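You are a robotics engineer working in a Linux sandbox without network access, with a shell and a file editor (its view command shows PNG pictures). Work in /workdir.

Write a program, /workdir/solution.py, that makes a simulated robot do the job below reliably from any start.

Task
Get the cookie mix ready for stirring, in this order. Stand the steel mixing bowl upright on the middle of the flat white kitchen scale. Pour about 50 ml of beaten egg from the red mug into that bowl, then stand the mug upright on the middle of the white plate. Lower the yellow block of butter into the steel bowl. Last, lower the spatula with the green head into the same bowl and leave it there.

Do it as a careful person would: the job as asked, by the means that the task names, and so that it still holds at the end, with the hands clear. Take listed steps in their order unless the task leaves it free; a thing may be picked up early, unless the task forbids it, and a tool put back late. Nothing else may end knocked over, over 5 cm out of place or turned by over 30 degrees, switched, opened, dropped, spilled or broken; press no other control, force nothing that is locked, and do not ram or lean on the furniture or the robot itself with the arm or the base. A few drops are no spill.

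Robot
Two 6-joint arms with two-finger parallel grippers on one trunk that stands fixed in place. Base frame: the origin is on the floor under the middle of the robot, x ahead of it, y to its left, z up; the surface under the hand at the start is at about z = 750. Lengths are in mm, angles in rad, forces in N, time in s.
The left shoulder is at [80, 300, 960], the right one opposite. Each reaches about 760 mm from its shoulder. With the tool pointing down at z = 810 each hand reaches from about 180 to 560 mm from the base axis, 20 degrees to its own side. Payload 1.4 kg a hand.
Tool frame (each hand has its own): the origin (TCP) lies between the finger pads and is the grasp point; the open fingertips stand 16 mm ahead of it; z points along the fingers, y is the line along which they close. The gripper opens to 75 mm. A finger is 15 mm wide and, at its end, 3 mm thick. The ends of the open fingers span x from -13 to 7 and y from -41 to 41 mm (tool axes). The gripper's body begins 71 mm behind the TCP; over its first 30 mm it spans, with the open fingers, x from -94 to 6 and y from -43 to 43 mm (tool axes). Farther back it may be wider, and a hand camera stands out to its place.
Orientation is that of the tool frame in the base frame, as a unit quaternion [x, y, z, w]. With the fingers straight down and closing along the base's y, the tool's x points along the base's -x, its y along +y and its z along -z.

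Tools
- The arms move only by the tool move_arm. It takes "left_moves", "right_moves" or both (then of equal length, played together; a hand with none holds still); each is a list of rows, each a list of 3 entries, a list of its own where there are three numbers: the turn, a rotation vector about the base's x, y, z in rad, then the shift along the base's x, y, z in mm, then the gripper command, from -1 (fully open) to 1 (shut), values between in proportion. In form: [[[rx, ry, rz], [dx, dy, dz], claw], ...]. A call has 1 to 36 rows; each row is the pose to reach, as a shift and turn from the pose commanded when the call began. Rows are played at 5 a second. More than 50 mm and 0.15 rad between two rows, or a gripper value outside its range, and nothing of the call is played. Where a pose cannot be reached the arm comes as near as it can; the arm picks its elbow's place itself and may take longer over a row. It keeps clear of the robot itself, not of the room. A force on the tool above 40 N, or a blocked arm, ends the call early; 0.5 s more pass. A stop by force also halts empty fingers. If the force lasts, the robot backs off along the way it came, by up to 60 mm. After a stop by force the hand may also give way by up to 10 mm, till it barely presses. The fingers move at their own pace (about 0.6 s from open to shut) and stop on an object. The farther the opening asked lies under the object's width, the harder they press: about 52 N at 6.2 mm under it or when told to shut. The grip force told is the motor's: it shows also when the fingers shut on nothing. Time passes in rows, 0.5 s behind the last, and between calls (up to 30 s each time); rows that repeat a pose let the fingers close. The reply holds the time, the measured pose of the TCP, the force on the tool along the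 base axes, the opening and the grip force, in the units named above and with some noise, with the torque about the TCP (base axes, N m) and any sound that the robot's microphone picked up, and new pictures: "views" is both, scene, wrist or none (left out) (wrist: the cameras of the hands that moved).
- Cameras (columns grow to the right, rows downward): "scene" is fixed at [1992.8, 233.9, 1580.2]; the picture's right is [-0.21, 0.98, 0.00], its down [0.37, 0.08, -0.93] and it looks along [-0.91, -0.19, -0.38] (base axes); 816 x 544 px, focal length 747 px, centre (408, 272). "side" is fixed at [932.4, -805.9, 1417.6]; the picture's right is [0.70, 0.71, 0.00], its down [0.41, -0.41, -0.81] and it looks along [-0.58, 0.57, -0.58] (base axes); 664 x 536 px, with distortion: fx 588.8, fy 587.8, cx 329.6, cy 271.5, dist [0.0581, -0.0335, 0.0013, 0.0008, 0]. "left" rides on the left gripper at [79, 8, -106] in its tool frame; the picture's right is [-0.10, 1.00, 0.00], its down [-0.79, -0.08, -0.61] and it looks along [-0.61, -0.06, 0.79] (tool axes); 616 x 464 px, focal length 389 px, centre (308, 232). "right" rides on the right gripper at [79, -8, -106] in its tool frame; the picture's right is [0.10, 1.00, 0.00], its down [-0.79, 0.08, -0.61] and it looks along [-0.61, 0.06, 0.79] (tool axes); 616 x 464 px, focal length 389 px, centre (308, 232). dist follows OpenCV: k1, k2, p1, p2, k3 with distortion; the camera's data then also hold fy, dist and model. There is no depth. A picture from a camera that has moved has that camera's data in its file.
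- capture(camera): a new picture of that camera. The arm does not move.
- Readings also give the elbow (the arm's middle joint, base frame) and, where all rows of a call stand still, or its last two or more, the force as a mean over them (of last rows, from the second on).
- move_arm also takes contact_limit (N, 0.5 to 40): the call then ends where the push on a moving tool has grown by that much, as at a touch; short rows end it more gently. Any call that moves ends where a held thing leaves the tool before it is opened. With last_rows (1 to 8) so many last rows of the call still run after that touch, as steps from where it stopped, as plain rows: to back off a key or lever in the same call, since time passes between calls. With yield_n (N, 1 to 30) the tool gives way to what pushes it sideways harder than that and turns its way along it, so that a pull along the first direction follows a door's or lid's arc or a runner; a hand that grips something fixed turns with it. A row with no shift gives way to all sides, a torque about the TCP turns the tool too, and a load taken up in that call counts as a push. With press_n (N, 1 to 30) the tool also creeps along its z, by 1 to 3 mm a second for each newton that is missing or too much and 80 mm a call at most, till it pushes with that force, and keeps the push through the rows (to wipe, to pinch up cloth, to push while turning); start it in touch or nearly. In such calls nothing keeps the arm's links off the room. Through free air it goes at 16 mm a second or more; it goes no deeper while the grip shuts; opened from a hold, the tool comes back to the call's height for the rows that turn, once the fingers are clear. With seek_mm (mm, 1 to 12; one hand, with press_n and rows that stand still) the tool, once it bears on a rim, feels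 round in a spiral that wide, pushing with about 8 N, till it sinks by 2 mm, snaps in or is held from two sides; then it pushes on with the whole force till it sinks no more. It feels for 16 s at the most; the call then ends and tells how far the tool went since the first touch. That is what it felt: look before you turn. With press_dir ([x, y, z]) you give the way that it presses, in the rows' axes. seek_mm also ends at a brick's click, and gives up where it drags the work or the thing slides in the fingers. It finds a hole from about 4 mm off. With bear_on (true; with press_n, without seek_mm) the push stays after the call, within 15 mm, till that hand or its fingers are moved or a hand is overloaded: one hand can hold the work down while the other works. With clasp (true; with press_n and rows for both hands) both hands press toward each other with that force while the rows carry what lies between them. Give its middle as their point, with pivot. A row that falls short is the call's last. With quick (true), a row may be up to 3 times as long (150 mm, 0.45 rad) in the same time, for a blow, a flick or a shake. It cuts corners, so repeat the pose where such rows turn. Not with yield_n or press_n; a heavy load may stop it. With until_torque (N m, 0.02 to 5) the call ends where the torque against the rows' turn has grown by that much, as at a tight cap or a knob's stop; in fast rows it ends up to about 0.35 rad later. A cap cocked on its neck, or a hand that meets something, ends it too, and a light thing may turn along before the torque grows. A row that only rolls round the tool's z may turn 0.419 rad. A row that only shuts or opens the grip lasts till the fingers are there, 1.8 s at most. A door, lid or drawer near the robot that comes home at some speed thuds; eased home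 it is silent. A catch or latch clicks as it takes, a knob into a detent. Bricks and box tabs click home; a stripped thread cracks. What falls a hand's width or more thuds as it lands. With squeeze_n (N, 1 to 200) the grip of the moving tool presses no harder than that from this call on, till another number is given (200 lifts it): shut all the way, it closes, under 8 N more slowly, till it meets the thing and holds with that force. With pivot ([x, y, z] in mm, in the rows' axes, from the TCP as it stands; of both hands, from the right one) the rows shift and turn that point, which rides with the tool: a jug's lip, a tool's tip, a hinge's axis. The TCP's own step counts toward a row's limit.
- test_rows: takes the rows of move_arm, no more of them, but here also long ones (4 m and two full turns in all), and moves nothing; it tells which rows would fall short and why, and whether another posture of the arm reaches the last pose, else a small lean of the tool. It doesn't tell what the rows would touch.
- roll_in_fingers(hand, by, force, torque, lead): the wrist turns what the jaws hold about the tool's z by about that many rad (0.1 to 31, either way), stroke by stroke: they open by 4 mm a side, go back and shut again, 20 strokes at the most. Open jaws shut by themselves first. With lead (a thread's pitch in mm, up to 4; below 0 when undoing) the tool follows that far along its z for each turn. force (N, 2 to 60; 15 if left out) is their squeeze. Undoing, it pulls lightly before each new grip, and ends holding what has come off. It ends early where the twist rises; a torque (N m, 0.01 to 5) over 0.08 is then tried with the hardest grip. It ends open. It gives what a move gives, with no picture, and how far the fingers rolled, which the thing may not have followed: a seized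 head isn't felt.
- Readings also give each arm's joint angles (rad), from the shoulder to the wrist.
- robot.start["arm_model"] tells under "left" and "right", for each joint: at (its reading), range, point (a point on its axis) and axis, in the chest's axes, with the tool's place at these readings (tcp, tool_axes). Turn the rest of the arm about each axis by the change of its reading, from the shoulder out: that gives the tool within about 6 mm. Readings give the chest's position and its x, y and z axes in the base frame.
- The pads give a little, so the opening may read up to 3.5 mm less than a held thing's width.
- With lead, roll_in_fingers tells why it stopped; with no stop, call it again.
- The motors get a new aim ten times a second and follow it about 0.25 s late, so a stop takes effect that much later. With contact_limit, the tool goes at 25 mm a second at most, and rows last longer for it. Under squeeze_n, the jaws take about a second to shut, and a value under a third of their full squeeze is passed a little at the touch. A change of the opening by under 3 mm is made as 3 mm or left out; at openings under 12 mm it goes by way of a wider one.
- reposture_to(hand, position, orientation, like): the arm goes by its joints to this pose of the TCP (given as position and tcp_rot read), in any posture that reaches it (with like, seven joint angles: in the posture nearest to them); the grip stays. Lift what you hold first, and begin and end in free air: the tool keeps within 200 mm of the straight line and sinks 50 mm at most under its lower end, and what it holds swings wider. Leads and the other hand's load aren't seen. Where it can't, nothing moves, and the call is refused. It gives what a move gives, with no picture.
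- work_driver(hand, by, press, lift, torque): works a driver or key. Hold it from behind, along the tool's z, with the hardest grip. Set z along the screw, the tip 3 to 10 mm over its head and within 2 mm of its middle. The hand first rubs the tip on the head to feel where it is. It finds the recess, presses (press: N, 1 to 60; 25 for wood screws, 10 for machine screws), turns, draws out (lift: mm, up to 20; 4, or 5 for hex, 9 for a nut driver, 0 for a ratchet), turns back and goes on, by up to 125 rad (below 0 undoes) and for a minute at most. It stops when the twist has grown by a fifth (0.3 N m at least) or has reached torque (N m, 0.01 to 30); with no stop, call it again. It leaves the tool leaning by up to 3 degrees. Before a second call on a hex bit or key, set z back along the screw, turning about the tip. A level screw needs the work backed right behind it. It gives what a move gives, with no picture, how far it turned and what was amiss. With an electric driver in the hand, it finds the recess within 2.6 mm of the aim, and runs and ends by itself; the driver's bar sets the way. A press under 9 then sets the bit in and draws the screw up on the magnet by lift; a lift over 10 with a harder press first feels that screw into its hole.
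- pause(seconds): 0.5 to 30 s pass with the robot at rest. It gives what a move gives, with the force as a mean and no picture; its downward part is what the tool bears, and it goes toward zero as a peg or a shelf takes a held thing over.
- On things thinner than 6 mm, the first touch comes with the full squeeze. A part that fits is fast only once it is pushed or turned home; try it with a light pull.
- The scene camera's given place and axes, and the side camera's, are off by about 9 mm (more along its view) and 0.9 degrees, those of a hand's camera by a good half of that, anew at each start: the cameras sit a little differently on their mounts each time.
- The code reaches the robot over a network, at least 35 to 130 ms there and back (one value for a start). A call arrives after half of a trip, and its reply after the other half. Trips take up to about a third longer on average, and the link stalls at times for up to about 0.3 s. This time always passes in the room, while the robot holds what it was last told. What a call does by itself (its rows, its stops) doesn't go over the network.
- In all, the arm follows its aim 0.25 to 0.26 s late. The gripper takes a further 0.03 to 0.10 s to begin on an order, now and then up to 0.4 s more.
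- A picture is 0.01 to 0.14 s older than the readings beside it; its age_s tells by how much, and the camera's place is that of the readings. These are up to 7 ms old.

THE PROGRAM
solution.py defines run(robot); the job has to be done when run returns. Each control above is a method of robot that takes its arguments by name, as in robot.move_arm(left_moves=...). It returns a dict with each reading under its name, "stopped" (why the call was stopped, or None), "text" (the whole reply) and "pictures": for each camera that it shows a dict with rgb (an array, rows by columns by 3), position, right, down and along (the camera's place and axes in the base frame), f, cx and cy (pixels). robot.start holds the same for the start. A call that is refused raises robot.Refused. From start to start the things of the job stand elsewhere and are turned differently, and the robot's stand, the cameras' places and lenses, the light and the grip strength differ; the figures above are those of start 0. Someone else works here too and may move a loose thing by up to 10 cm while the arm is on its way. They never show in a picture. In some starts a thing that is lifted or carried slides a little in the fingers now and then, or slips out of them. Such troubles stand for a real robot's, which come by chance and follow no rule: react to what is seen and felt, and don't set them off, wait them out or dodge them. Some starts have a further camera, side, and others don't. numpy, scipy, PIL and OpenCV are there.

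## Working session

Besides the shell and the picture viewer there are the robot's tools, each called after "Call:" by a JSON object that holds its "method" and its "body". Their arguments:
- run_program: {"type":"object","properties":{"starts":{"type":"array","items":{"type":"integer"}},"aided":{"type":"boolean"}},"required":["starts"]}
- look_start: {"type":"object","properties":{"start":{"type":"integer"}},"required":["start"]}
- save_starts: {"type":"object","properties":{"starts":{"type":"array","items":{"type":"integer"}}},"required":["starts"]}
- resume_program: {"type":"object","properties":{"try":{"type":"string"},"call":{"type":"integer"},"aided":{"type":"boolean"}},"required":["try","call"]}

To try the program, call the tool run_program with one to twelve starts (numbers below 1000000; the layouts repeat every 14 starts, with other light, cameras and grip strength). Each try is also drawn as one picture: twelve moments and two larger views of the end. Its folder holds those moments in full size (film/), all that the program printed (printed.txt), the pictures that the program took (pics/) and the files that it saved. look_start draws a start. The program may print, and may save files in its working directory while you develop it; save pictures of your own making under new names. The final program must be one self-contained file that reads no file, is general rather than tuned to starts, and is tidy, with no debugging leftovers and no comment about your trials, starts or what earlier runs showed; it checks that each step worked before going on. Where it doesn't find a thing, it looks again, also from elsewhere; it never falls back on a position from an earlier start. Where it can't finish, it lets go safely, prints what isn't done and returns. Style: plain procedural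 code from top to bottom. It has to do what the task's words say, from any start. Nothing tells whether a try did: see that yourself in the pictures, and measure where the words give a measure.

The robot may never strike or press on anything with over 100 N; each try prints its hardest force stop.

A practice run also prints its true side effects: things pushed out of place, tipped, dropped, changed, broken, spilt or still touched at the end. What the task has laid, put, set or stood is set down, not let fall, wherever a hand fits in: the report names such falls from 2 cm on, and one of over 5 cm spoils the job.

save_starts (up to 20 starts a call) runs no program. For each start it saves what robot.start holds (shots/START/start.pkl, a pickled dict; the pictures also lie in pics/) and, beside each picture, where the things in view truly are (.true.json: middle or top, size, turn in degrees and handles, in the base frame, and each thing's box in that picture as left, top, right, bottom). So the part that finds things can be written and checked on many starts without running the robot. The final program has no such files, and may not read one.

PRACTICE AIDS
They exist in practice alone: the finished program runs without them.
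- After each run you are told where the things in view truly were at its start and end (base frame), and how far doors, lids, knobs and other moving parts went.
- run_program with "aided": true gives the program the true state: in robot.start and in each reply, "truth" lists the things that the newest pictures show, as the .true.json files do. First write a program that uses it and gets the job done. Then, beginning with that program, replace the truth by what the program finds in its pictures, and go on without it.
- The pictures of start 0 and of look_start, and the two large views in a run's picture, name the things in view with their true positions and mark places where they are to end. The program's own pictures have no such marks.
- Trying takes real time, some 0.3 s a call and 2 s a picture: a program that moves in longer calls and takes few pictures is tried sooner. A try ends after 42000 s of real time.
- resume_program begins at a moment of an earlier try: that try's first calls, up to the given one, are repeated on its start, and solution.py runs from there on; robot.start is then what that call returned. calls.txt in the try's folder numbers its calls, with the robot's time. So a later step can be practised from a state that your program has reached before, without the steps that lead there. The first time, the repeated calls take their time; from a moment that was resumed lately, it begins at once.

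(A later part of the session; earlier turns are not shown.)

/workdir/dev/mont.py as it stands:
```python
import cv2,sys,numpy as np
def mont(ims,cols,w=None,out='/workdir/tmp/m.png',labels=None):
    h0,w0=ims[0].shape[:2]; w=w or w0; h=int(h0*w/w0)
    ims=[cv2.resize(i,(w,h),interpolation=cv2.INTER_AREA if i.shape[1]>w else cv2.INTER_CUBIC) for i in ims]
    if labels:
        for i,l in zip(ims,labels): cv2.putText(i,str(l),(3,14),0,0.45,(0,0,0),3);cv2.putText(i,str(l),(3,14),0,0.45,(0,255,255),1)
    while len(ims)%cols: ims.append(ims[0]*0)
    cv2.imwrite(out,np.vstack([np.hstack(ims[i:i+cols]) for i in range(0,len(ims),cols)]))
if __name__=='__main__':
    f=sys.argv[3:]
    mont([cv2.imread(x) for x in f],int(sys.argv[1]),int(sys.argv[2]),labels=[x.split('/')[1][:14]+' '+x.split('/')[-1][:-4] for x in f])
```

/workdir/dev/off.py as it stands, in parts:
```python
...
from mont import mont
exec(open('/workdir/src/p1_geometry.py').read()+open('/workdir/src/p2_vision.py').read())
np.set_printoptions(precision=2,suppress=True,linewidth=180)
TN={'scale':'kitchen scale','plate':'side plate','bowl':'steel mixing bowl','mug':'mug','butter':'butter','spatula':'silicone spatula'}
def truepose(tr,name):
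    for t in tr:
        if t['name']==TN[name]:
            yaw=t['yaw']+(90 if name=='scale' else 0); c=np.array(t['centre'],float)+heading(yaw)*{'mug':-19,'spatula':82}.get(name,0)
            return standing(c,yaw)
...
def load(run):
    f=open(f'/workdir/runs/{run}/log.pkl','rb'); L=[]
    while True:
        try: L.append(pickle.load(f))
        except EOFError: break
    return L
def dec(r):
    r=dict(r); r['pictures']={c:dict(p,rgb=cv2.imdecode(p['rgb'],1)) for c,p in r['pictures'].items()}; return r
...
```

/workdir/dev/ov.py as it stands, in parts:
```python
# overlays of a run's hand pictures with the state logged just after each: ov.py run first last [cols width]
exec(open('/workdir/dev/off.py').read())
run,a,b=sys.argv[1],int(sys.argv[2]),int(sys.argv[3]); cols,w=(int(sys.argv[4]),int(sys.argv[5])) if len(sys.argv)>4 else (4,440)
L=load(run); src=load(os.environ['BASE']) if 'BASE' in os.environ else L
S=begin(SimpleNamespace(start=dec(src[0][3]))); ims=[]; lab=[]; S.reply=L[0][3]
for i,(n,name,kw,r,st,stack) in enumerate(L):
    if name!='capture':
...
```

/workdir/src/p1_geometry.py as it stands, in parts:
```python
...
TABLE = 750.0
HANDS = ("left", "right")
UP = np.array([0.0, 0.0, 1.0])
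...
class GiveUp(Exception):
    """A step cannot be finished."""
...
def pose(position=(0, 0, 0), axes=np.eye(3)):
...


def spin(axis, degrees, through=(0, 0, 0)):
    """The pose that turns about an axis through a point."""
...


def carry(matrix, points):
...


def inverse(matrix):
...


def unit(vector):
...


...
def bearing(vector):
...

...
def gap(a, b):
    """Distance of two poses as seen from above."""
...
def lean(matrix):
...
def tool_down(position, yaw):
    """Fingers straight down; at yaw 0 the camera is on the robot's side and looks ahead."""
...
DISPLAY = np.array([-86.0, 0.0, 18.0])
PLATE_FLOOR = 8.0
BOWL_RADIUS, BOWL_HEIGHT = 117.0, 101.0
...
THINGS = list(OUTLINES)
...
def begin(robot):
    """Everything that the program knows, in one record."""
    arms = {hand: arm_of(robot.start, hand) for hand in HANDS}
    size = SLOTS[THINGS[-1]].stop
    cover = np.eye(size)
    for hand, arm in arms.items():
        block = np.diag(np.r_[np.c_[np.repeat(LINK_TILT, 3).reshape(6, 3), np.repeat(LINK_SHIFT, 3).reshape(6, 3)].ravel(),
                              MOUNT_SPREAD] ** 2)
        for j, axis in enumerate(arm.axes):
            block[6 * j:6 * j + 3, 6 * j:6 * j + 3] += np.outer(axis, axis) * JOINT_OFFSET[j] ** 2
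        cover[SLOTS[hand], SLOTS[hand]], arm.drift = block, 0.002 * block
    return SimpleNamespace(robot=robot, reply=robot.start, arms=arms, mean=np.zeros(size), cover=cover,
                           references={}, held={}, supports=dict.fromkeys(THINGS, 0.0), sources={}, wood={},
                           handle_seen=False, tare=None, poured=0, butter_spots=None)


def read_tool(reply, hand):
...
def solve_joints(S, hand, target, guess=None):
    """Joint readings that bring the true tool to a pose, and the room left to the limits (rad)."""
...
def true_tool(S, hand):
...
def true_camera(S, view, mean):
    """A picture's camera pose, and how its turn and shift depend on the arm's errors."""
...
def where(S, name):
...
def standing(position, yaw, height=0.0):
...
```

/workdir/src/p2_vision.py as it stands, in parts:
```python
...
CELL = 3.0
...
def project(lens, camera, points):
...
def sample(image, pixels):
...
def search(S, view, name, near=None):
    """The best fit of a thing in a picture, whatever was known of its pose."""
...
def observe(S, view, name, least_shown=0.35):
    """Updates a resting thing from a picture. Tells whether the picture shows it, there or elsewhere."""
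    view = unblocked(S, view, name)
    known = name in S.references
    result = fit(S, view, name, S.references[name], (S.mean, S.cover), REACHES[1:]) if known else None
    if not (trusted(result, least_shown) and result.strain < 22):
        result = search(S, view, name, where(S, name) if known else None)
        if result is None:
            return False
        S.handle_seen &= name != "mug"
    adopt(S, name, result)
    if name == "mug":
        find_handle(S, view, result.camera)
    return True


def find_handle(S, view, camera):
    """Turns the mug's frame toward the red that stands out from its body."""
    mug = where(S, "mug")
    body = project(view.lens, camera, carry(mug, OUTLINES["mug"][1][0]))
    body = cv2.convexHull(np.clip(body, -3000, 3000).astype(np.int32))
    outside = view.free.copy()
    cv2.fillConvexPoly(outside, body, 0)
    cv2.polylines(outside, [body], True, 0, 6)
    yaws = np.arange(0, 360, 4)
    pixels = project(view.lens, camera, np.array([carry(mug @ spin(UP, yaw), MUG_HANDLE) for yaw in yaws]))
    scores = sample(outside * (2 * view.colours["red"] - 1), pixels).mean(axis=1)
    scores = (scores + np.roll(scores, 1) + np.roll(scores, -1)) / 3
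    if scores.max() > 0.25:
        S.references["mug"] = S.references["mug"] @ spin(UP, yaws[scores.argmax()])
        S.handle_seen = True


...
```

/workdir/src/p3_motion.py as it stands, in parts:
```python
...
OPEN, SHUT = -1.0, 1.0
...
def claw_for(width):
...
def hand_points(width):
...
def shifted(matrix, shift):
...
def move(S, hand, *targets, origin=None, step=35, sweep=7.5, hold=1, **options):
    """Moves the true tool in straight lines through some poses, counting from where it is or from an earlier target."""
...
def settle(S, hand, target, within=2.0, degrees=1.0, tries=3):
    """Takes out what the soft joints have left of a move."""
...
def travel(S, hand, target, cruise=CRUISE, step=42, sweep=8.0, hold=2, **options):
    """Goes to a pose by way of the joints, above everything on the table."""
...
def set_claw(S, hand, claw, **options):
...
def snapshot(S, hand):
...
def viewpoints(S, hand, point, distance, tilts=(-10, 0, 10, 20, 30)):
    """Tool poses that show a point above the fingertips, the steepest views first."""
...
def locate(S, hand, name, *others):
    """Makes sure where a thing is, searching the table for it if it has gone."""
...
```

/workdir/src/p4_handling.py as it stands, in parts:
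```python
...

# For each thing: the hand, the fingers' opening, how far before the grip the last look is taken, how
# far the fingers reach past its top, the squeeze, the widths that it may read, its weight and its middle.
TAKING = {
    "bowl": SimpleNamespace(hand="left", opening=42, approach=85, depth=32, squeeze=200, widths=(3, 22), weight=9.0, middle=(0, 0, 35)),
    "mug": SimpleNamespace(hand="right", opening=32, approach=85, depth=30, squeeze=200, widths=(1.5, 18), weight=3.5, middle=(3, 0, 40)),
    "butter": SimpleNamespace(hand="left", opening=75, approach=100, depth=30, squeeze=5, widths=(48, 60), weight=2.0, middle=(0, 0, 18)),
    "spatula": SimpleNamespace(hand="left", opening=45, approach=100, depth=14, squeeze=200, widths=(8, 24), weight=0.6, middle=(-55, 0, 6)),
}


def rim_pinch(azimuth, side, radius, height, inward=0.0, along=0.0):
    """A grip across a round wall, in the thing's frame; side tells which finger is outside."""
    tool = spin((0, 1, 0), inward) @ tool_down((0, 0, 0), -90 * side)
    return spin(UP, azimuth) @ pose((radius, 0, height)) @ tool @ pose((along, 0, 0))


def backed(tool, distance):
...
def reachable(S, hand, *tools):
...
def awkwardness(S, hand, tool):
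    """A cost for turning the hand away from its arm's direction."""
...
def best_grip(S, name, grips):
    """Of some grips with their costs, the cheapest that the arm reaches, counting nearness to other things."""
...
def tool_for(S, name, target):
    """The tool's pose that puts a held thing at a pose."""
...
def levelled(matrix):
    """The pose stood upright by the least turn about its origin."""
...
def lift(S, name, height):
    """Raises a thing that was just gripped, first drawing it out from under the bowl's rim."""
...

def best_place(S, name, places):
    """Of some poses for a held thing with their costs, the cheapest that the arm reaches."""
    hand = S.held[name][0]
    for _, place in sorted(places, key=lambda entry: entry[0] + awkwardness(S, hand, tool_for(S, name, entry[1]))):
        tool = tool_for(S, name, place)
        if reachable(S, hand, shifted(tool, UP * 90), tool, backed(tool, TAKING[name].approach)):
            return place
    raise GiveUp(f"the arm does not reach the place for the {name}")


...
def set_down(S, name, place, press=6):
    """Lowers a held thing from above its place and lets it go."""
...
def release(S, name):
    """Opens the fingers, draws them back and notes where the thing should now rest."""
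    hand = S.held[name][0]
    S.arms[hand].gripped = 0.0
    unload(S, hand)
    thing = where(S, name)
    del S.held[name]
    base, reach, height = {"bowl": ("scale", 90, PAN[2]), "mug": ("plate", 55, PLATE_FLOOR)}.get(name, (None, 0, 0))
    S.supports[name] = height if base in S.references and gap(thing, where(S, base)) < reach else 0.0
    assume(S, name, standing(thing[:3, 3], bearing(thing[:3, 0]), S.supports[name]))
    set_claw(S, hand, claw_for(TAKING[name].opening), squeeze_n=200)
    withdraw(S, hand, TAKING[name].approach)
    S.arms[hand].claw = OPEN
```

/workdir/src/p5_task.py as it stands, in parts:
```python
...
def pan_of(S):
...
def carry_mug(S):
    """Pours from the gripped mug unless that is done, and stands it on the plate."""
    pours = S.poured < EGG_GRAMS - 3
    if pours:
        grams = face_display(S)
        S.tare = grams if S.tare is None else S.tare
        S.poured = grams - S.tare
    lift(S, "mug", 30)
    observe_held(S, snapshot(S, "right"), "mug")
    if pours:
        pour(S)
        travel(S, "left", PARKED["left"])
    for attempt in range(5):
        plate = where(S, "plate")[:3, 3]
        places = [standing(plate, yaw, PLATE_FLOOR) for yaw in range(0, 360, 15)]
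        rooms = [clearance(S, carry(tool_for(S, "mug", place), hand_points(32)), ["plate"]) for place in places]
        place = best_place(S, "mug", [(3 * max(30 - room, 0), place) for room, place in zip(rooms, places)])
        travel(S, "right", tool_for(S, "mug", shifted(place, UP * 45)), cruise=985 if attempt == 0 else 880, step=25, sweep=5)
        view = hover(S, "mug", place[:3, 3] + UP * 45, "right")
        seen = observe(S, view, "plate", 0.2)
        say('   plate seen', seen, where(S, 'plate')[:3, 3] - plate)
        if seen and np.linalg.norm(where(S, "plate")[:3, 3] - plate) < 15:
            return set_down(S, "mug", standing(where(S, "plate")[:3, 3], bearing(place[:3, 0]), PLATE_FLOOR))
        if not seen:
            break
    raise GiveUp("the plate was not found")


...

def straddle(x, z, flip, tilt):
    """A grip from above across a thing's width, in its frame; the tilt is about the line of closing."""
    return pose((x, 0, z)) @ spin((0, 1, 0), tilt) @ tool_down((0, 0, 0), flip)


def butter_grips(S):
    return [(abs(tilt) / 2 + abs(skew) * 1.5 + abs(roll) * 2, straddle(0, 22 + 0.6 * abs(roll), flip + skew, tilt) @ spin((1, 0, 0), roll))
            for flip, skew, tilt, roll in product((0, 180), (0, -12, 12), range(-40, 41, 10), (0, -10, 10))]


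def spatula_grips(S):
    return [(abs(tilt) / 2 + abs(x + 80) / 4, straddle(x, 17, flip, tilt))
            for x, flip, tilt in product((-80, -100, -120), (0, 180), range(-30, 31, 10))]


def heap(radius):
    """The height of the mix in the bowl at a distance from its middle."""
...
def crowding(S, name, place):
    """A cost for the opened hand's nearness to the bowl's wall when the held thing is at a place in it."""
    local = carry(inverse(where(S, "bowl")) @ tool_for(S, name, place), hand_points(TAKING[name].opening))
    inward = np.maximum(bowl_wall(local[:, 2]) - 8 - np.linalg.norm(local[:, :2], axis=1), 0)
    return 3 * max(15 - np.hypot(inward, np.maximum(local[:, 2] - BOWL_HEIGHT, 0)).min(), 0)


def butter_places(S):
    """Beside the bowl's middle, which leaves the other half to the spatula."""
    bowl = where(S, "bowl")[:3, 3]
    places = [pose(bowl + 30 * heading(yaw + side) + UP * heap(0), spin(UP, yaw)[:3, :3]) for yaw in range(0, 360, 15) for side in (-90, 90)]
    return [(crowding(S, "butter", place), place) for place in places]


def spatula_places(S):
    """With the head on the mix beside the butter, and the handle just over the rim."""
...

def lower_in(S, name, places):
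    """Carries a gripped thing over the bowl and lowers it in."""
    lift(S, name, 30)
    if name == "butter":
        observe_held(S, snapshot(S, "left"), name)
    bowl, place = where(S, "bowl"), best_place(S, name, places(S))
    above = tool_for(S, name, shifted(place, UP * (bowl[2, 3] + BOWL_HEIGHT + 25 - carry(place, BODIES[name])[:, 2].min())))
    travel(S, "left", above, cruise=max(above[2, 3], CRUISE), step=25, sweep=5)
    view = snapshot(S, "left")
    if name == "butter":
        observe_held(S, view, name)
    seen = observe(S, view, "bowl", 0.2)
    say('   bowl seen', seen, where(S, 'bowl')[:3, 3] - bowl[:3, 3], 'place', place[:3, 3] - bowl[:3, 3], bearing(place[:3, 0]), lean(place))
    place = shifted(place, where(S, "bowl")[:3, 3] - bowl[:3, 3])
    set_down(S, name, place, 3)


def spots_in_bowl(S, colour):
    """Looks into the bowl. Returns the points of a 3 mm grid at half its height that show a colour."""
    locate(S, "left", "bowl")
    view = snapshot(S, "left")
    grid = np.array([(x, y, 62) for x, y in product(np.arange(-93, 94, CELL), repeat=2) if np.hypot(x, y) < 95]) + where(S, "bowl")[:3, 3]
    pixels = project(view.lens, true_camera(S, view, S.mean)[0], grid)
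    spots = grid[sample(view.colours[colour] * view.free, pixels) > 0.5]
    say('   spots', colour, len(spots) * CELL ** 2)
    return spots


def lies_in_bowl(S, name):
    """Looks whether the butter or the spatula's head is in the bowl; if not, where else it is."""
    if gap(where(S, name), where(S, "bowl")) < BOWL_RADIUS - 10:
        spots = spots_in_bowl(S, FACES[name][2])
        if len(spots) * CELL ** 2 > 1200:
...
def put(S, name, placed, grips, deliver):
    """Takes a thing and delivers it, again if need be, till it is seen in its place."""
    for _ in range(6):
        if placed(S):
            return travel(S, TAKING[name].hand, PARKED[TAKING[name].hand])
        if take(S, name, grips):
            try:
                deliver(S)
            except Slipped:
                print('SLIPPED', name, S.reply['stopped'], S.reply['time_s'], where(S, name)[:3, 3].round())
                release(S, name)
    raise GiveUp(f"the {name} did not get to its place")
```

```bash
cd /workdir; grep -v -e display -e 'tip_mug' runs/012_start8/out.txt | sed -n '/CHECKPOINT mug/,$p' | cut -c1-170; grep -e TRUE -e POUR -e seen -e spots -e SCALE runs/012_start3/out.txt | cut -c1-140
```

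```text
CHECKPOINT mug 180
  #181 look_closely/look/travel l 9 t 229.0 [267.2, 254.8, 933.2] F [3.3, -0.3, 0.0] w 74.9 0.0 
  #183 put/take/travel l 10 t 231.9 [274.5, 260.7, 873.8] F [-0.7, -0.8, 1.1] w 74.9 0.1 
  #185 put/take/move l 7 t 233.9 [266.8, 257.4, 815.0] F [0.0, 0.8, 1.6] w 74.9 0.0 
  #186 put/take/move l 9 t 236.2 [266.1, 257.1, 801.2] F [0.9, 0.4, 0.0] w 74.9 0.1 stopped in row 7 (left hand): the force on the tool changed by as much as was asked; t
  #187 take/withdraw/move l 9 t 238.5 [283.1, 261.7, 894.6] F [0.4, -0.8, -1.6] w 74.9 0.0 
  #188 look_closely/look/travel l 10 t 241.1 [268.0, 255.1, 935.7] F [2.7, 0.2, 0.6] w 74.9 0.1 
  #190 put/take/travel l 10 t 244.1 [306.2, 304.5, 875.9] F [0.4, 0.0, 1.1] w 74.9 0.1 
  #192 put/take/move l 8 t 246.3 [305.7, 306.2, 812.0] F [0.2, -0.5, 1.1] w 74.9 0.0 
  #193 put/take/move l 9 t 249.0 [304.1, 305.6, 769.9] F [-0.7, -0.2, 1.7] w 74.9 0.2 
  #194 put/take/set_claw l 2 t 251.2 [303.6, 305.2, 768.0] F [0.8, 0.2, 0.4] w 52.1 6.0 
  #195 lower_in/lift/move l 6 t 252.9 [298.6, 305.1, 793.0] F [0.0, -0.3, -3.7] w 52.1 5.5 
  #197 <lambda>/lower_in/travel l 21 t 257.9 [377.7, 68.2, 923.5] F [0.1, 1.2, -0.8] w 52.1 5.9 
   bowl seen True [-0.7  0.3  0.1] place [-21.2  21.2  37. ] 45.0 0.0
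  #199 lower_in/set_down/move l 10 t 260.6 [372.7, 67.2, 841.7] F [-0.2, -0.1, 0.0] w 52.1 6.3 
  #200 lower_in/set_down/move l 6 t 262.4 [372.8, 66.2, 834.8] F [-0.7, 0.5, 4.0] w 52.1 5.8 
  #201 set_down/release/unload l 2 t 263.6 [373.2, 67.0, 834.6] F [2.2, -2.1, 2.4] w 52.1 5.8 
  #202 set_down/release/set_claw l 2 t 264.7 [376.5, 64.7, 836.3] F [3.5, -1.9, 3.1] w 74.9 0.1 
  #203 release/withdraw/move l 9 t 267.1 [376.9, 77.6, 924.5] F [-0.7, -0.5, -1.9] w 74.9 0.0 
  #204 look_closely/look/travel l 15 t 270.8 [322.4, 112.6, 1038.0] F [2.2, -1.1, 0.6] w 74.9 0.0 
   spots yellow 6012.0
  #207 _run_code/put/travel l 12 t 274.0 [300.3, 418.6, 992.7] F [0.3, -1.4, 1.1] w 74.9 0.0 
   TRUE butter [364.0, 63.0, 820.0] yaw 47.0 tilt 15 [789.0, 851.0]
CHECKPOINT butter 208
  #209 look_closely/look/travel l 8 t 276.3 [383.7, 342.1, 909.5] F [-0.7, -0.1, 0.9] w 74.9 0.1 
  #211 put/take/travel l 17 t 280.5 [412.6, 416.2, 864.5] F [0.0, -0.1, 2.3] w 74.9 0.0 
  #213 put/take/move l 9 t 282.9 [409.2, 419.5, 789.7] F [0.8, -0.2, 1.7] w 45.1 0.0 
  #214 put/take/move l 7 t 285.0 [408.5, 419.6, 767.0] F [-2.0, -0.8, 3.5] w 45.1 0.0 
  #215 take/settle/move l 2 t 286.0 [408.9, 419.1, 766.9] F [-0.4, 0.0, 4.6] w 44.8 0.1 
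  #216 take/settle/move l 2 t 286.9 [408.7, 419.6, 766.8] F [-0.8, -0.5, 6.9] w 44.8 0.1 
  #217 put/take/set_claw l 2 t 288.1 [412.3, 420.0, 766.3] F [-0.4, 1.5, 5.5] w 15.4 55.7 
  #218 lower_in/lift/move l 6 t 289.9 [402.8, 416.6, 778.3] F [-0.2, 0.5, -3.6] w 15.4 55.8 
  #219 <lambda>/lower_in/travel l 15 t 293.8 [456.4, 315.3, 966.4] F [-9.9, 0.0, -4.2] w 15.4 55.4 
  #220 <lambda>/lower_in/travel l 16 t 297.6 [447.9, 29.7, 970.6] F [0.2, 0.3, -0.1] w 15.4 55.8 
   bowl seen False [0. 0. 0.] place [-17.3 -26.   46.5] 180.0 26.3
  #222 lower_in/set_down/move l 11 t 300.5 [445.8, 22.7, 887.9] F [-2.6, 2.6, 1.6] w 15.4 56.0 
  #223 set_down/settle/move l 2 t 301.4 [446.2, 22.3, 884.5] F [-0.1, 1.1, 3.6] w 15.4 55.5 
  #224 set_down/settle/move l 2 t 302.4 [445.2, 23.8, 878.1] F [-0.5, -0.1, 2.5] w 15.4 56.0 
  #225 lower_in/set_down/move l 6 t 304.1 [445.9, 22.8, 864.9] F [0.0, 0.1, 4.1] w 15.0 55.4 
  #226 set_down/release/unload l 5 t 305.7 [445.7, 20.8, 863.9] F [1.9, -1.1, 5.6] w 15.0 56.4 
  #227 set_down/release/set_claw l 2 t 306.8 [444.1, 21.2, 860.1] F [-0.2, 0.8, 1.5] w 45.1 0.1 
  #228 release/withdraw/move l 8 t 309.0 [396.3, 24.6, 933.2] F [-1.0, 3.8, -3.3] w 45.1 0.1 
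  #229 look_closely/look/travel l 9 t 311.6 [321.6, 111.3, 1039.1] F [2.0, -1.9, 0.4] w 74.9 0.0 
   spots green 6183.0
  #232 _run_code/put/travel l 12 t 314.8 [301.4, 420.5, 994.5] F [0.2, -1.5, 0.0] w 74.9 0.1 
   TRUE spatula [448.0, 17.0, 860.0] yaw 180.0 tilt 15 [819.0, 902.0]
CHECKPOINT spatula 233
   TRUE bowl [572.0, 210.0, 831.0] yaw -84.0 tilt 2 [776.0, 886.0]
   TRUE bowl [395.0, 45.0, 842.0] yaw -110.0 tilt 0 [790.0, 894.0]
   TRUE bowl [397.0, 45.0, 819.0] yaw -110.0 tilt 0 [768.0, 869.0]
   mug held True bowl seen False
   POUR 34.0 32.3 0
   POUR 38.0 36.4 0
   POUR 42.0 40.2 0
   POUR 46.0 43.8 0
   POUR 50.0 48.0 0
   POUR 54.0 51.9 0
   POUR 58.0 55.7 0
   POUR 62.0 59.7 0
   POUR 66.0 63.6 0
   POUR 70.0 68.7 19
   POUR 74.0 73.6 46
   POUR 74.7 74.6 49
   plate seen True [-0.7 -0.6 -0.1]
   TRUE mug [333.0, -402.0, 802.0] yaw 155.0 tilt 0 [755.0, 850.0]
   bowl seen True [-0.2  0.5  0. ] place [-30.   0.  37.] 90.0 0.0
   spots yellow 5508.0
   TRUE butter [359.0, 44.0, 820.0] yaw -93.0 tilt 22 [791.0, 848.0]
   bowl seen True [-0.5 -1.  -0.1] place [28.6 12.5 46.5] 80.0 26.3
   spots green 4086.0
   TRUE spatula [422.0, -12.0, 852.0] yaw 78.0 tilt 31 [784.0, 920.0]
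```

View /workdir/runs/012_start8/film.png

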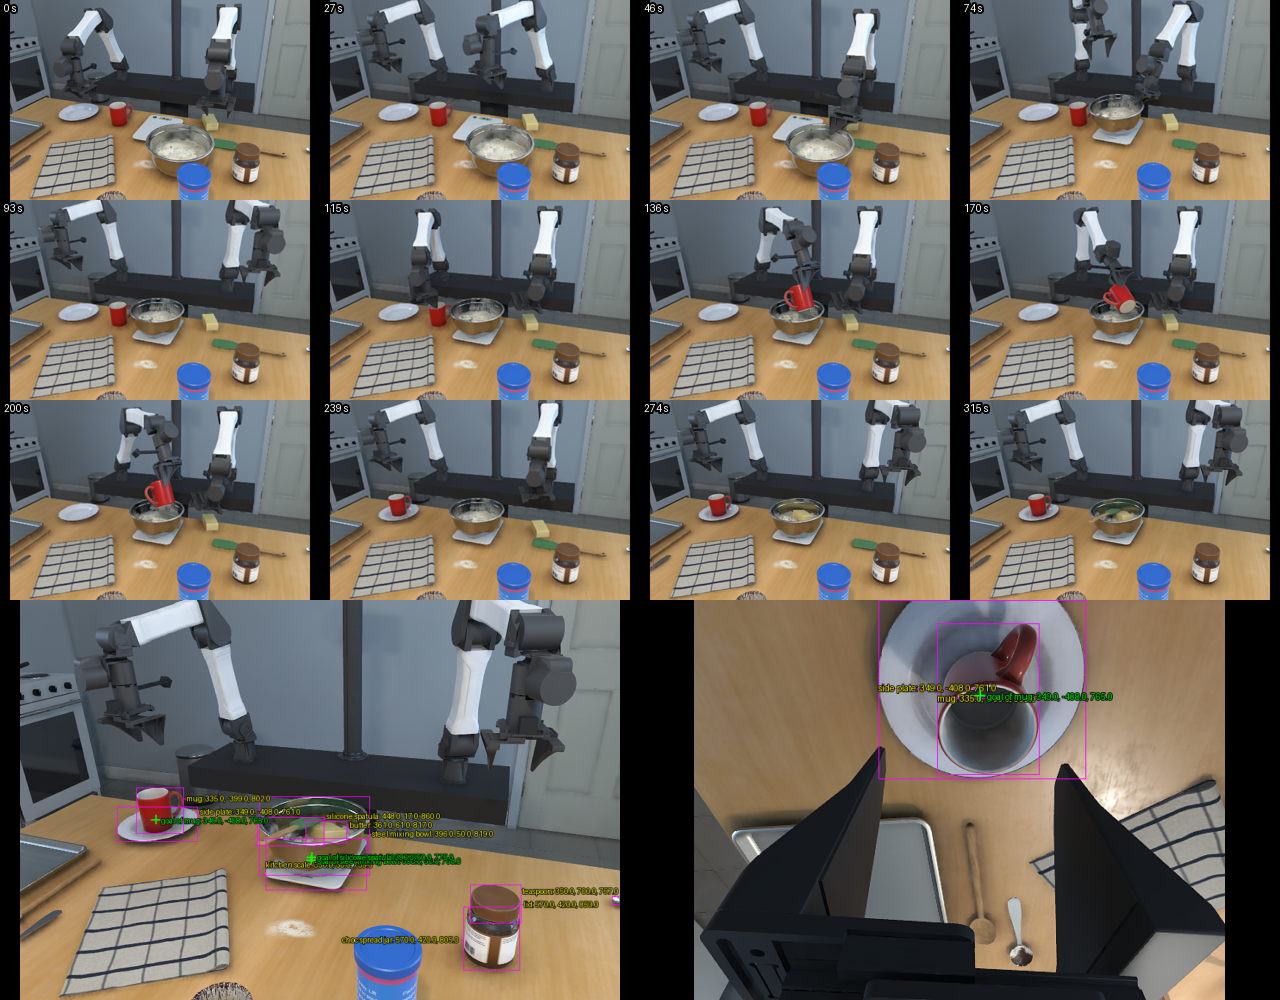

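```bash
cd /workdir && cat > tmp/t26.py <<'EOF'
exec(open('/workdir/dev/off.py').read())
# timeline of true positions: t26.py run name
run=sys.argv[1]; L=load(run); last={}
for n,name,kw,r,st,stack in L:
    for t in r.get('truth',[]):
        k=[a for a,b in TN.items() if b==t['name']]
        if k and (len(sys.argv)<3 or k[0] in sys.argv[2:]):
            c=np.array(t['centre']); k=k[0]
            held = st and k in st['held']
            if k in last and np.linalg.norm(c-last[k][1])>3 and not held: print(k,'between',last[k][0],'and',n,last[k][1],'->',c,t['yaw'],t['tilt'],'/'.join(stack[-3:]))
            last[k]=(n,c)
    if r.get('stopped'): print(n,r['text'][:400].replace('\n',' | '))
EOF
python3 tmp/t26.py 012_start8; python3 dev/ov.py 012_start8 182 196 5 380
```

```text
bowl between 26 and 27 [570. 200. 801.] -> [574. 204. 801.] -84.0 1 put/take/set_claw
mug between 70 and 71 [ 355. -148.  797.] -> [ 359. -149.  799.] 141.0 2 put/take/set_claw
butter between 184 and 185 [260. 254. 768.] -> [303. 305. 768.] 23.0 0 take/move/play
186 time_s: 236.2 | left_position: [266.1, 257.1, 801.2] | left_tcp_rot: [-0.205, 0.973, -0.019, -0.106] | left_contact_force: [0.9, 0.4, 0.0] | left_moment: [0.01, 0.05, 0.01] | left_width: 74.9 | left_grasp_force: 0.1 | left_joint angles: [0.044, 0.372, 0.0, 2.231, 0.738, 1.482, 0.45] | left_elbow: [175.9, 295.0, 1206.0] | right_position: [305.9, -424.8, 984.9] | right_tcp_rot: [0.064, 0.998, -0.004, 0.002] | right_conta
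butter between 201 and 202 [371.  61. 830.] -> [365.  61. 821.] 45.0 13 set_down/release/set_claw
spatula between 216 and 217 [405. 423. 756.] -> [411. 423. 756.] -90.0 2 put/take/set_claw
butter between 226 and 227 [364.  59. 815.] -> [362.  61. 817.] 47.0 16 set_down/release/set_claw
```

```bash
cd /workdir && cat > dev/full.py <<'EOF'
exec(open('/workdir/dev/off.py').read())
exec(open('/workdir/src/p3_motion.py').read()+open('/workdir/src/p4_handling.py').read()+open('/workdir/src/p5_task.py').read())
def say(*a): pass
def state(run,at,L=None,base=None):
    """S as it was just before call `at`"""
    L=L or load(run); S=begin(SimpleNamespace(start=dec((base or L)[0][3]))); S.reply=L[0][3]
    for n,name,kw,r,st,stack in L[1:]:
        if n>=at:
            for k,v in st.items(): setattr(S,k,v)
            break
        if name!='capture' and 'left_width' in r: S.reply=r
    for h in HANDS: S.arms[h].stills=[0]*3
    return S
EOF
cat > tmp/t27.py <<'EOF'
exec(open('/workdir/dev/full.py').read())
L=load('012_start8'); S=state('',197,L)
rows=[]
for c,p in butter_places(S):
    t=tool_for(S,'butter',p); rows.append((round(c+awkwardness(S,'left',t),1),round(c,1),round(bearing(p[:3,0])),round(bearing(-t[:3,0])),[round(solve_joints(S,'left',x)[1],2) for x in (shifted(t,UP*90),t,backed(t,100))]))
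for r in sorted(rows)[:8]: print(*r)
S=state('',219,L); S.butter_spots=pickle.load(open('runs/012_start8/ck_butter.pkl','rb'))[1]['butter_spots']; print(S.butter_spots.mean(0))
rows=[]
for c,p in spatula_places(S):
    t=tool_for(S,'spatula',p); rows.append((round(c+awkwardness(S,'left',t),1),round(crowding(S,'spatula',p),1),round(bearing(p[:3,0])),round(bearing(-t[:3,0])),(p[:3,3]-where(S,'bowl')[:3,3]).round(),[round(solve_joints(S,'left',x)[1],2) for x in (shifted(t,UP*90),t,backed(t,100))]))
for r in sorted(rows,key=lambda r:r[0])[:10]: print(*r)
print(np.degrees(S.arms['left'].limits).round())
EOF
python3 tmp/t27.py | sed 's/np.float64//g'; python3 dev/ov.py 012_start8 196 232 3 520
```

```text
38.8 38.6 -30 -31 [(-0.61), (0.15), (-0.68)]
40.0 38.6 -45 -46 [(-0.2), (0.12), (-0.63)]
40.4 38.7 -15 -16 [(-0.29), (0.2), (-0.72)]
41.4 38.6 -60 -61 [(-0.24), (0.12), (-0.58)]
42.0 38.7 0 -1 [(-0.09), (0.27), (-0.42)]
42.5 42.0 -45 -46 [(-0.58), (0.16), (-0.68)]
42.9 38.6 -75 -76 [(-0.42), (0.16), (-0.62)]
43.0 42.0 -30 -31 [(-0.26), (0.11), (-0.65)]
[367.63  58.21 830.04]
28.3 9.2 40 -140 [ 30. -25.  51.] [(-0.6), (0.16), (-0.85)]
29.3 11.5 -140 40 [ 19. -34.  51.] [(0.02), (0.41), (0.02)]
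43.9 9.2 50 -130 [ 34. -19.  51.] [(-0.32), (0.25), (-0.62)]
44.7 0 180 0 [-17. -26.  47.] [(0.45), (0.78), (0.51)]
45.2 11.5 -130 50 [ 25. -30.  51.] [(-0.15), (0.32), (-0.25)]
45.4 0 150 -30 [-2. 31. 47.] [(0.6), (0.93), (0.68)]
45.5 0 130 -50 [-31.  -3.  47.] [(0.6), (0.93), (0.68)]
45.9 0 120 -60 [-31.   2.  47.] [(0.59), (0.92), (0.66)]
46.0 0 90 -90 [26. 17. 47.] [(0.32), (0.66), (0.35)]
46.0 0 140 -40 [-30.  -9.  47.] [(0.6), (0.93), (0.68)]
[[-148.  173.]
 [ -88.  118.]
 [   2.  175.]
 [ -88.   88.]
 [   2.  178.]
 [-118.  118.]]
```

View /workdir/tmp/m.png

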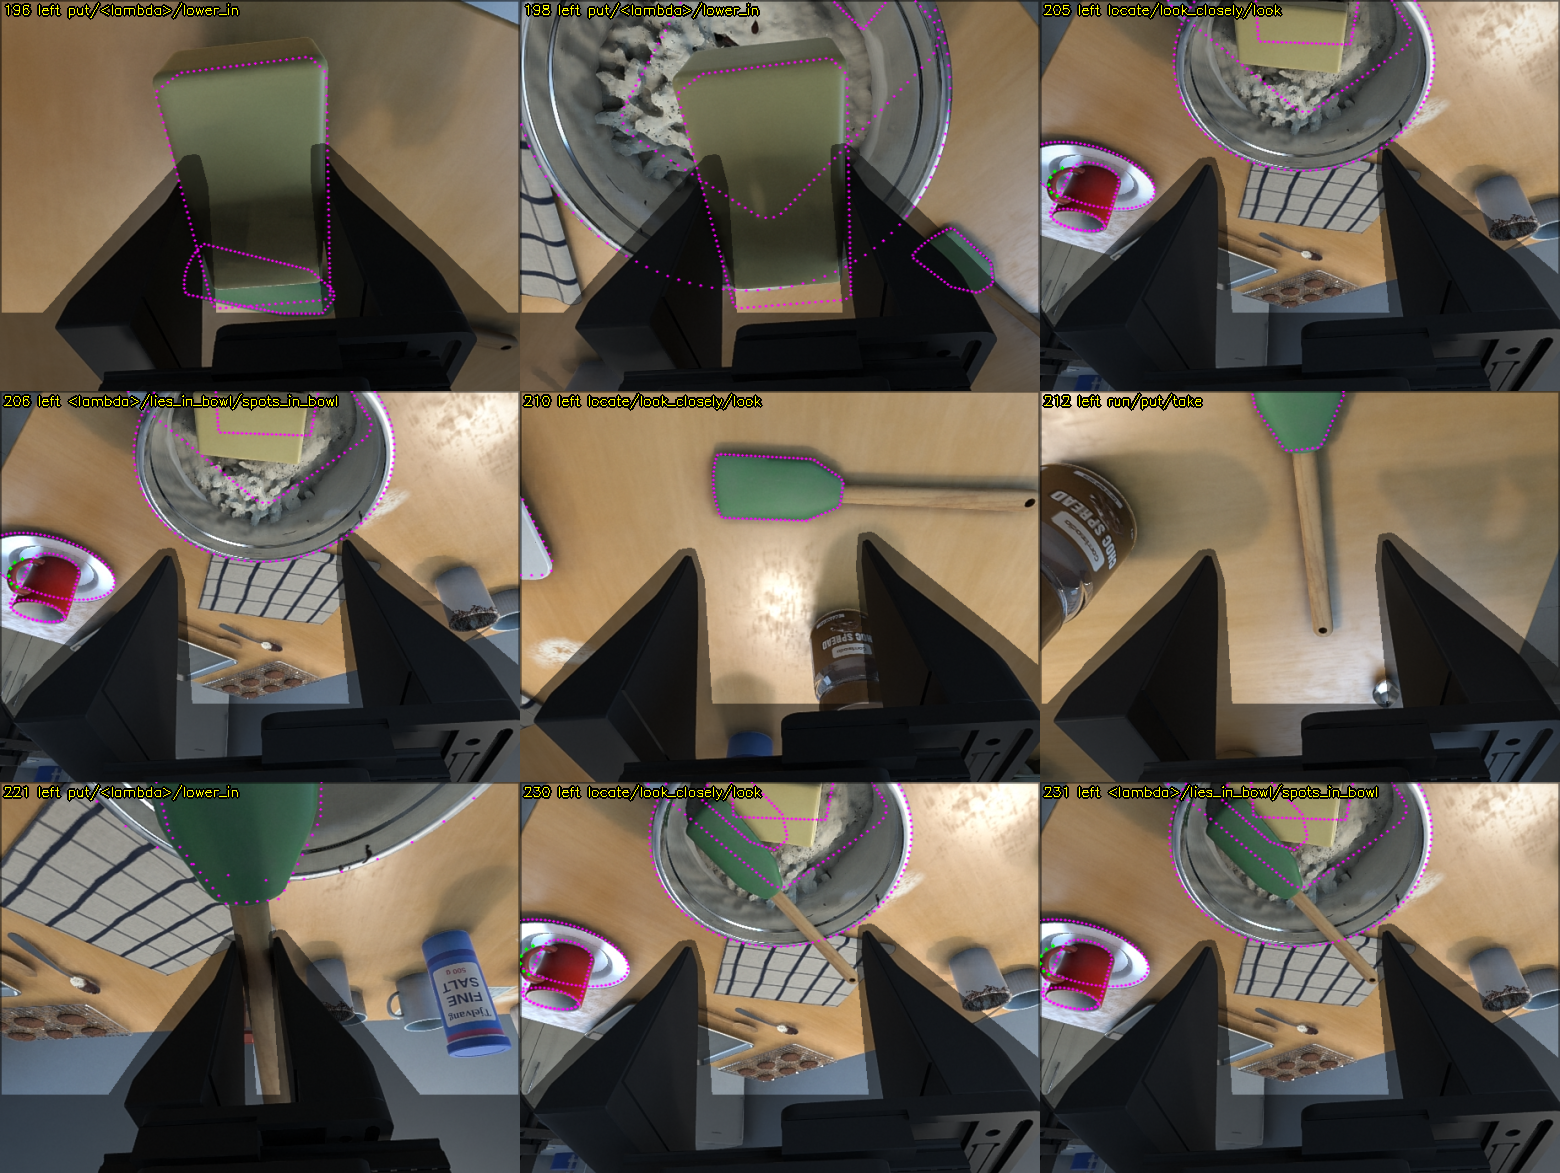

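```bash
cd /workdir && cat > dev/ed.py <<'EOF'
P={i:f'/workdir/src/{n}.py' for i,n in enumerate(('p1_geometry','p2_vision','p3_motion','p4_handling','p5_task','p6_run'),1)}
def sub(i, old, new):
    s = open(P[i]).read(); assert s.count(old) == 1, (i, old, s.count(old)); open(P[i], 'w').write(s.replace(old, new))
def func(i, name, new):
    """replace a top-level function"""
    import re
    s = open(P[i]).read(); m = re.search(r'^def %s\(.*?(?=^\S|\Z)' % name, s, re.S | re.M); 
    a = m.start(); rest = re.search(r'\n\n\n(?=\S)|\n*\Z', s[a:]); b = a + rest.start()
    open(P[i], 'w').write(s[:a] + new.strip('\n') + s[b:] if new.strip() else s[:a] + s[a + rest.end():])
EOF
python3 - <<'EOF'
exec(open('/workdir/dev/ed.py').read())
sub(1,'PLATE_FLOOR = 8.0','PLATE_FLOOR = 5.0')
sub(1,'handle_seen=False, tare','handle_score=0.0, unseen=None, tare')
sub(2,'''        S.handle_seen &= name != "mug"
''','''        S.handle_score *= name != "mug"
''')
sub(2,'''    if scores.max() > 0.25:
        S.references["mug"] = S.references["mug"] @ spin(UP, yaws[scores.argmax()])
        S.handle_seen = True
''','''    say('   handle', float(scores.max()) * 10, yaws[scores.argmax()], np.linalg.norm(camera[:3, 3] - mug[:3, 3]))
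    if scores.max() > max(0.25, 0.85 * S.handle_score):
        S.references["mug"] = S.references["mug"] @ spin(UP, yaws[scores.argmax()])
        S.handle_score = scores.max()
''')
sub(3,'S.handle_seen','S.handle_score > 0')
sub(4,'''# For each thing: the hand, the fingers' opening, how far before the grip the last look is taken, how
# far the fingers reach past its top, the squeeze, the widths that it may read, its weight and its middle.''',
'''# For each thing: the hand, the fingers' opening before and after, where the straight approach begins, how
# far the fingers reach past its top, the squeeze, the least and greatest width, its weight and its middle.''')
s=open(P[4]).read(); a=s.index('TAKING = {'); b=s.index('def rim_pinch')
open(P[4],'w').write(s[:a]+'''TAKING = {
    "bowl": SimpleNamespace(hand="left", opening=42, leaving=42, approach=85, depth=32,
                            squeeze=200, widths=(3, 22), weight=9.0, middle=(0, 0, 35)),
    "mug": SimpleNamespace(hand="right", opening=32, leaving=32, approach=85, depth=30,
                           squeeze=200, widths=(1.5, 18), weight=3.5, middle=(3, 0, 40)),
    "butter": SimpleNamespace(hand="left", opening=75, leaving=70, approach=100, depth=30,
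                              squeeze=5, widths=(48, 60), weight=2.0, middle=(0, 0, 18)),
    "spatula": SimpleNamespace(hand="left", opening=65, leaving=36, approach=100, depth=14,
                               squeeze=200, widths=(8, 24), weight=0.6, middle=(-55, 0, 6)),
}
LEAVING = 75.0


'''+s[b:])
func(4,'take','''
def unmoved(S, name, seen):
    """Looks whether a thing is still where it was seen. Failing twice to make it out at one place is put down to the view."""
    if observe(S, snapshot(S, TAKING[name].hand), name, 0.15):
        say('   unmoved', gap(seen, where(S, name)))
        return gap(seen, where(S, name)) < 12 and seen[:3, 0] @ where(S, name)[:3, 0] > 0.95
    say('   UNSEEN', name)
    before, S.unseen = S.unseen, seen
    return before is not None and gap(before, seen) < 8


def take(S, name, grips):
    """Closes in on a thing that was just looked at, looking again on the way, and grips it. Tells whether it is held."""
    way, hand = TAKING[name], TAKING[name].hand
    seen, grip = where(S, name), best_grip(S, name, grips(S))
    travel(S, hand, backed(seen @ grip, way.approach), squeeze_n=200)
    if not unmoved(S, name, seen):
        return False
    tool = where(S, name) @ grip
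    S.arms[hand].claw = claw_for(way.opening)
    if not move(S, hand, backed(tool, way.approach - 15), backed(tool, way.depth + 12), step=15):
        settle(S, hand, backed(tool, way.depth + 12))
        if unmoved(S, name, seen) and not move(S, hand, where(S, name) @ grip, step=8, contact_limit=18):
            settle(S, hand, where(S, name) @ grip, within=2.5, degrees=2, tries=2)
            tool, S.arms[hand].command = true_tool(S, hand), read_tool(S.reply, hand)
            if way.widths[0] < set_claw(S, hand, SHUT, squeeze_n=way.squeeze) < way.widths[1]:
                S.sources[name], S.arms[hand].gripped = where(S, name), way.widths[0]
                S.held[name] = (hand, inverse(tool) @ where(S, name))
                return True
            set_claw(S, hand, claw_for(way.opening), squeeze_n=200)
    withdraw(S, hand)
    return False
''')
func(4,'withdraw','''
def withdraw(S, hand):
    """Draws the parted fingers back along themselves; they open fully with the next move."""
    move(S, hand, backed(true_tool(S, hand), LEAVING), step=20)
    S.arms[hand].claw = OPEN
''')
sub(4,'''    set_claw(S, hand, claw_for(TAKING[name].opening), squeeze_n=200)
    withdraw(S, hand, TAKING[name].approach)
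    S.arms[hand].claw = OPEN
''','''    set_claw(S, hand, claw_for(TAKING[name].leaving), squeeze_n=200)
    withdraw(S, hand)
''')
func(4,'best_place','''
def raised(S, name, place, height):
    """The tool's pose that has a held thing level above a place, with its underside at a height."""
    grip = S.held[name][1]
    tool = place @ grip
    tool = pose(tool[:3, 3], levelled(place)[:3, :3] @ grip[:3, :3])
    return shifted(tool, UP * (height - (tool @ inverse(grip))[2, 3]))


def best_place(S, name, places, height):
    """Of some poses for a held thing with their costs, the cheapest that the arm reaches from a height."""
    hand = S.held[name][0]
    for _, place in sorted(places, key=lambda entry: entry[0] + 2 * awkwardness(S, hand, tool_for(S, name, entry[1]))):
        tool = tool_for(S, name, place)
        if reachable(S, hand, raised(S, name, place, height), tool, backed(tool, LEAVING)):
            return place
    raise GiveUp(f"the arm does not reach the place for the {name}")
''')
sub(5,'''zip(rooms, places)])''','''zip(rooms, places)], TABLE + 90)''')
func(5,'straddle','''
def straddle(x, z, yaw, pitch):
    """A grip from above across a thing's width, in its frame; the pitch leans the hand toward its camera."""
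    return tool_down((x, 0, z), yaw) @ spin((0, 1, 0), -pitch)
''')
func(5,'butter_grips','''
def butter_grips(S):
    return [(max(pitch / 4, -pitch * 1.5) + abs(skew) * 1.5 + abs(roll) * 2,
             straddle(0, 22 + 0.6 * abs(roll), flip + skew, pitch) @ spin((1, 0, 0), roll))
            for flip, skew, pitch, roll in product((0, 180), (0, -12, 12), range(-40, 41, 10), (0, -10, 10))]
''')
func(5,'spatula_grips','''
def spatula_grips(S):
    """With the camera over the handle, the hand leans back now so that it can dip the head later."""
    return [(abs(pitch - (0 if flip else 20)) / 1.5 + abs(x + 80) / 4, straddle(x, 17, flip, pitch))
            for x, flip, pitch in product((-80, -100, -120), (0, 180), range(-30, 31, 10))]
''')
sub(5,'hand_points(TAKING[name].opening))\n    inward','hand_points(TAKING[name].leaving))\n    inward')
func(5,'butter_places','''
def butter_places(S):
    """Beside the bowl's middle, which leaves the other half to the spatula."""
    bowl = where(S, "bowl")[:3, 3]
    places = [pose(bowl) @ spin(UP, yaw) @ pose((ahead, aside, heap(0)))
              for yaw, ahead, aside in product(range(0, 360, 15), (-6, 6), (-28, 28))]
    return [(crowding(S, "butter", place), place) for place in places]
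''')
func(5,'lower_in','''
def lower_in(S, name, places):
    """Carries a gripped thing over the bowl and lowers it in."""
    lift(S, name, 30)
    bowl = where(S, "bowl")[:3, 3]
    place = best_place(S, name, places(S), bowl[2] + BOWL_HEIGHT + 25)
    above = raised(S, name, place, bowl[2] + BOWL_HEIGHT + 25)
    travel(S, "left", above, cruise=above[2, 3] + 10, step=25, sweep=5)
    seen = observe(S, snapshot(S, "left"), "bowl", 0.2)
    say('   bowl seen', seen, where(S, 'bowl')[:3, 3] - bowl, 'place', place[:3, 3] - bowl, bearing(place[:3, 0]), lean(place))
    set_down(S, name, shifted(place, where(S, "bowl")[:3, 3] - bowl), 3)
''')
func(5,'spots_in_bowl','''
def spots_in_bowl(S, colour):
    """Looks into the bowl. Returns the points of a grid across it that show a colour."""
    for tool in islice(viewpoints(S, "left", where(S, "bowl")[:3, 3] + UP * 40, 370), 1):
        travel(S, "left", tool)
    view = snapshot(S, "left")
    if not observe(S, view, "bowl"):
        locate(S, "left", "bowl")
        view = snapshot(S, "left")
    grid = np.array([(x, y, 62) for x, y in product(np.arange(-93, 94, CELL), repeat=2) if np.hypot(x, y) < 95]) + where(S, "bowl")[:3, 3]
    pixels = project(view.lens, true_camera(S, view, S.mean)[0], grid)
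    spots = grid[sample(view.colours[colour] * view.free, pixels) > 0.5]
    say('   spots', colour, len(spots) * CELL ** 2)
    return spots
''')
sub(5,'for _ in range(6):\n        if placed','for _ in range(8):\n        if placed')
EOF
sed -i "1a def say(*a): pass" dev/off.py
cat > tmp/t28.py <<'EOF'
exec(open('/workdir/dev/full.py').read())
import json
S0=state('012_start8',197)
for k in range(14):
    tr=json.load(open(glob.glob(f'/workdir/shots/{k}/pics/*scene.true.json')[0])); tr=tr if isinstance(tr,list) else tr['things']
    S=S0; S.held={}; S.mean[:]=0; S.references={n:truepose(tr,n) for n in THINGS}
    S.references['bowl']=standing(pan_of(S),0,18); S.references['mug']=standing(S.references['plate'][:3,3],0,5); b=where(S,'bowl')[:3,3]
    out=[k]
    for name,grips,places in (('butter',butter_grips,butter_places),('spatula',spatula_grips,spatula_places)):
        t0=time.time(); g=best_grip(S,name,grips(S)); S.held={name:('left',g)}
        P=places(S); p=best_place(S,name,P,894); c=[c for c,q in P if q is p][0]
        out+=[name[:2],'flip',round(bearing(-g[:3,0])),'pitch',round(np.degrees(np.arcsin(-g[2,0]))),'x',g[0,3],'| yaw',round(bearing(p[:3,0])),(p[:2,3]-b[:2]).round(),'cost',round(c),'crowd',round(crowding(S,name,p)),'||']
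        S.held={}; S.references[name]=p
        if name=='butter': S.butter_spots=carry(p,[(x,y*1.0,30) for x in range(-50,51,3) for y in range(-27,28,3)]); S.butter_spots+=unit((p[:3,3]-b)*(1,1,0))*10
    print(*out)
EOF
python3 tmp/t28.py
```

```text
0 bu flip 0 pitch -10 x 0.0 | yaw 30 [-9. 27.] cost 0 crowd 0 || sp flip 0 pitch 20 x -80.0 | yaw -140 [-30.   9.] cost 91 crowd 45 ||
1 bu flip 12 pitch 10 x 0.0 | yaw -120 [-21.  19.] cost 30 crowd 30 || sp flip 0 pitch 20 x -80.0 | yaw -130 [-34.  19.] cost 93 crowd 45 ||
2 bu flip 180 pitch 10 x 0.0 | yaw 135 [-16. -24.] cost 0 crowd 0 || sp flip 0 pitch 10 x -80.0 | yaw 50 [-44.  25.] cost 57 crowd 6 ||
3 bu flip 0 pitch 0 x 0.0 | yaw -30 [ 9. 27.] cost 0 crowd 0 || sp flip 0 pitch 20 x -80.0 | yaw 60 [-14.  28.] cost 88 crowd 45 ||
4 bu flip 180 pitch 0 x 0.0 | yaw 150 [ 9. 27.] cost 0 crowd 0 || sp flip 0 pitch 20 x -80.0 | yaw -130 [  9. -30.] cost 87 crowd 45 ||
5 bu flip 180 pitch 10 x 0.0 | yaw 150 [19. 21.] cost 0 crowd 0 || sp flip 0 pitch 20 x -80.0 | yaw -130 [-31.   3.] cost 88 crowd 45 ||Traceback (most recent call last):
  File "/workdir/tmp/t28.py", line 11, in <module>
    P=places(S); p=best_place(S,name,P,894); c=[c for c,q in P if q is p][0]
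                   ~~~~~~~~~~^^^^^^^^^^^^^^
  File "<string>", line 373, in best_place
GiveUp: the arm does not reach the place for the butter
```

```bash
cd /workdir && python3 - <<'EOF'
exec(open('/workdir/dev/ed.py').read())
func(4,'raised','''
def raised(S, name, place, height):
    """The tool's pose that has a held thing level above a place, with its underside at a height."""
    tool = tool_for(S, name, levelled(pose((0, 0, height), place[:3, :3])))
    tool[:2, 3] = tool_for(S, name, place)[:2, 3]
    return tool
''')
EOF
sed -i "s/S.held={name:('left',g)}/S.held={name:('left',inverse(g))}/" tmp/t28.py; python3 tmp/t28.py
```

```text
0 bu flip 0 pitch -10 x 0.0 | yaw 30 [-19.  21.] cost 34 crowd 34 || sp flip 0 pitch 20 x -80.0 | yaw -110 [-30.  -7.] cost 45 crowd 0 ||
1 bu flip 12 pitch 10 x 0.0 | yaw -45 [-24. -16.] cost 0 crowd 0 || sp flip 0 pitch 20 x -80.0 | yaw 40 [-3. 31.] cost 46 crowd 0 ||
2 bu flip 180 pitch 10 x 0.0 | yaw 135 [-16. -24.] cost 0 crowd 0 || sp flip 0 pitch 10 x -80.0 | yaw 40 [-3. 31.] cost 46 crowd 0 ||
3 bu flip 0 pitch 0 x 0.0 | yaw -30 [ 9. 27.] cost 0 crowd 0 || sp flip 0 pitch 20 x -80.0 | yaw 0 [17. 26.] cost 45 crowd 0 ||
4 bu flip 180 pitch 0 x 0.0 | yaw 150 [ 9. 27.] cost 0 crowd 0 || sp flip 0 pitch 20 x -80.0 | yaw -30 [  2. -31.] cost 7 crowd 0 ||
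5 bu flip 180 pitch 10 x 0.0 | yaw 150 [19. 21.] cost 0 crowd 0 || sp flip 0 pitch 20 x -80.0 | yaw -30 [  2. -31.] cost 7 crowd 0 ||
6 bu flip 0 pitch 40 x 0.0 | yaw -45 [-16. -24.] cost 45 crowd 45 || sp flip 0 pitch 20 x -80.0 | yaw 30 [ 2. 31.] cost 45 crowd 0 ||
7 bu flip 0 pitch 0 x 0.0 | yaw -30 [-19. -21.] cost 0 crowd 0 || sp flip 0 pitch 20 x -80.0 | yaw -80 [-23. -22.] cost 45 crowd 0 ||
8 bu flip 0 pitch -10 x 0.0 | yaw 15 [-13.  25.] cost 34 crowd 34 || sp flip 180 pitch 0 x -80.0 | yaw 100 [-29.  13.] cost 46 crowd 0 ||
9 bu flip 0 pitch 0 x 0.0 | yaw -45 [-24. -16.] cost 0 crowd 0 || sp flip 0 pitch 20 x -80.0 | yaw -40 [30. 25.] cost 11 crowd 1 ||
10 bu flip 180 pitch 30 x 0.0 | yaw 150 [19. 21.] cost 45 crowd 45 || sp flip 180 pitch 0 x -80.0 | yaw 100 [-29.  13.] cost 44 crowd 0 ||
11 bu flip -168 pitch 20 x 0.0 | yaw 120 [-27.  -9.] cost 0 crowd 0 || sp flip 180 pitch 0 x -80.0 | yaw 90 [-26.  17.] cost 45 crowd 0 ||
12 bu flip 0 pitch 10 x 0.0 | yaw -30 [19. 21.] cost 0 crowd 0 || sp flip 0 pitch 20 x -80.0 | yaw 0 [17. 26.] cost 45 crowd 0 ||
13 bu flip 180 pitch 30 x 0.0 | yaw 150 [19. 21.] cost 45 crowd 45 || sp flip 180 pitch 0 x -80.0 | yaw 100 [-29.  13.] cost 44 crowd 0 ||
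```

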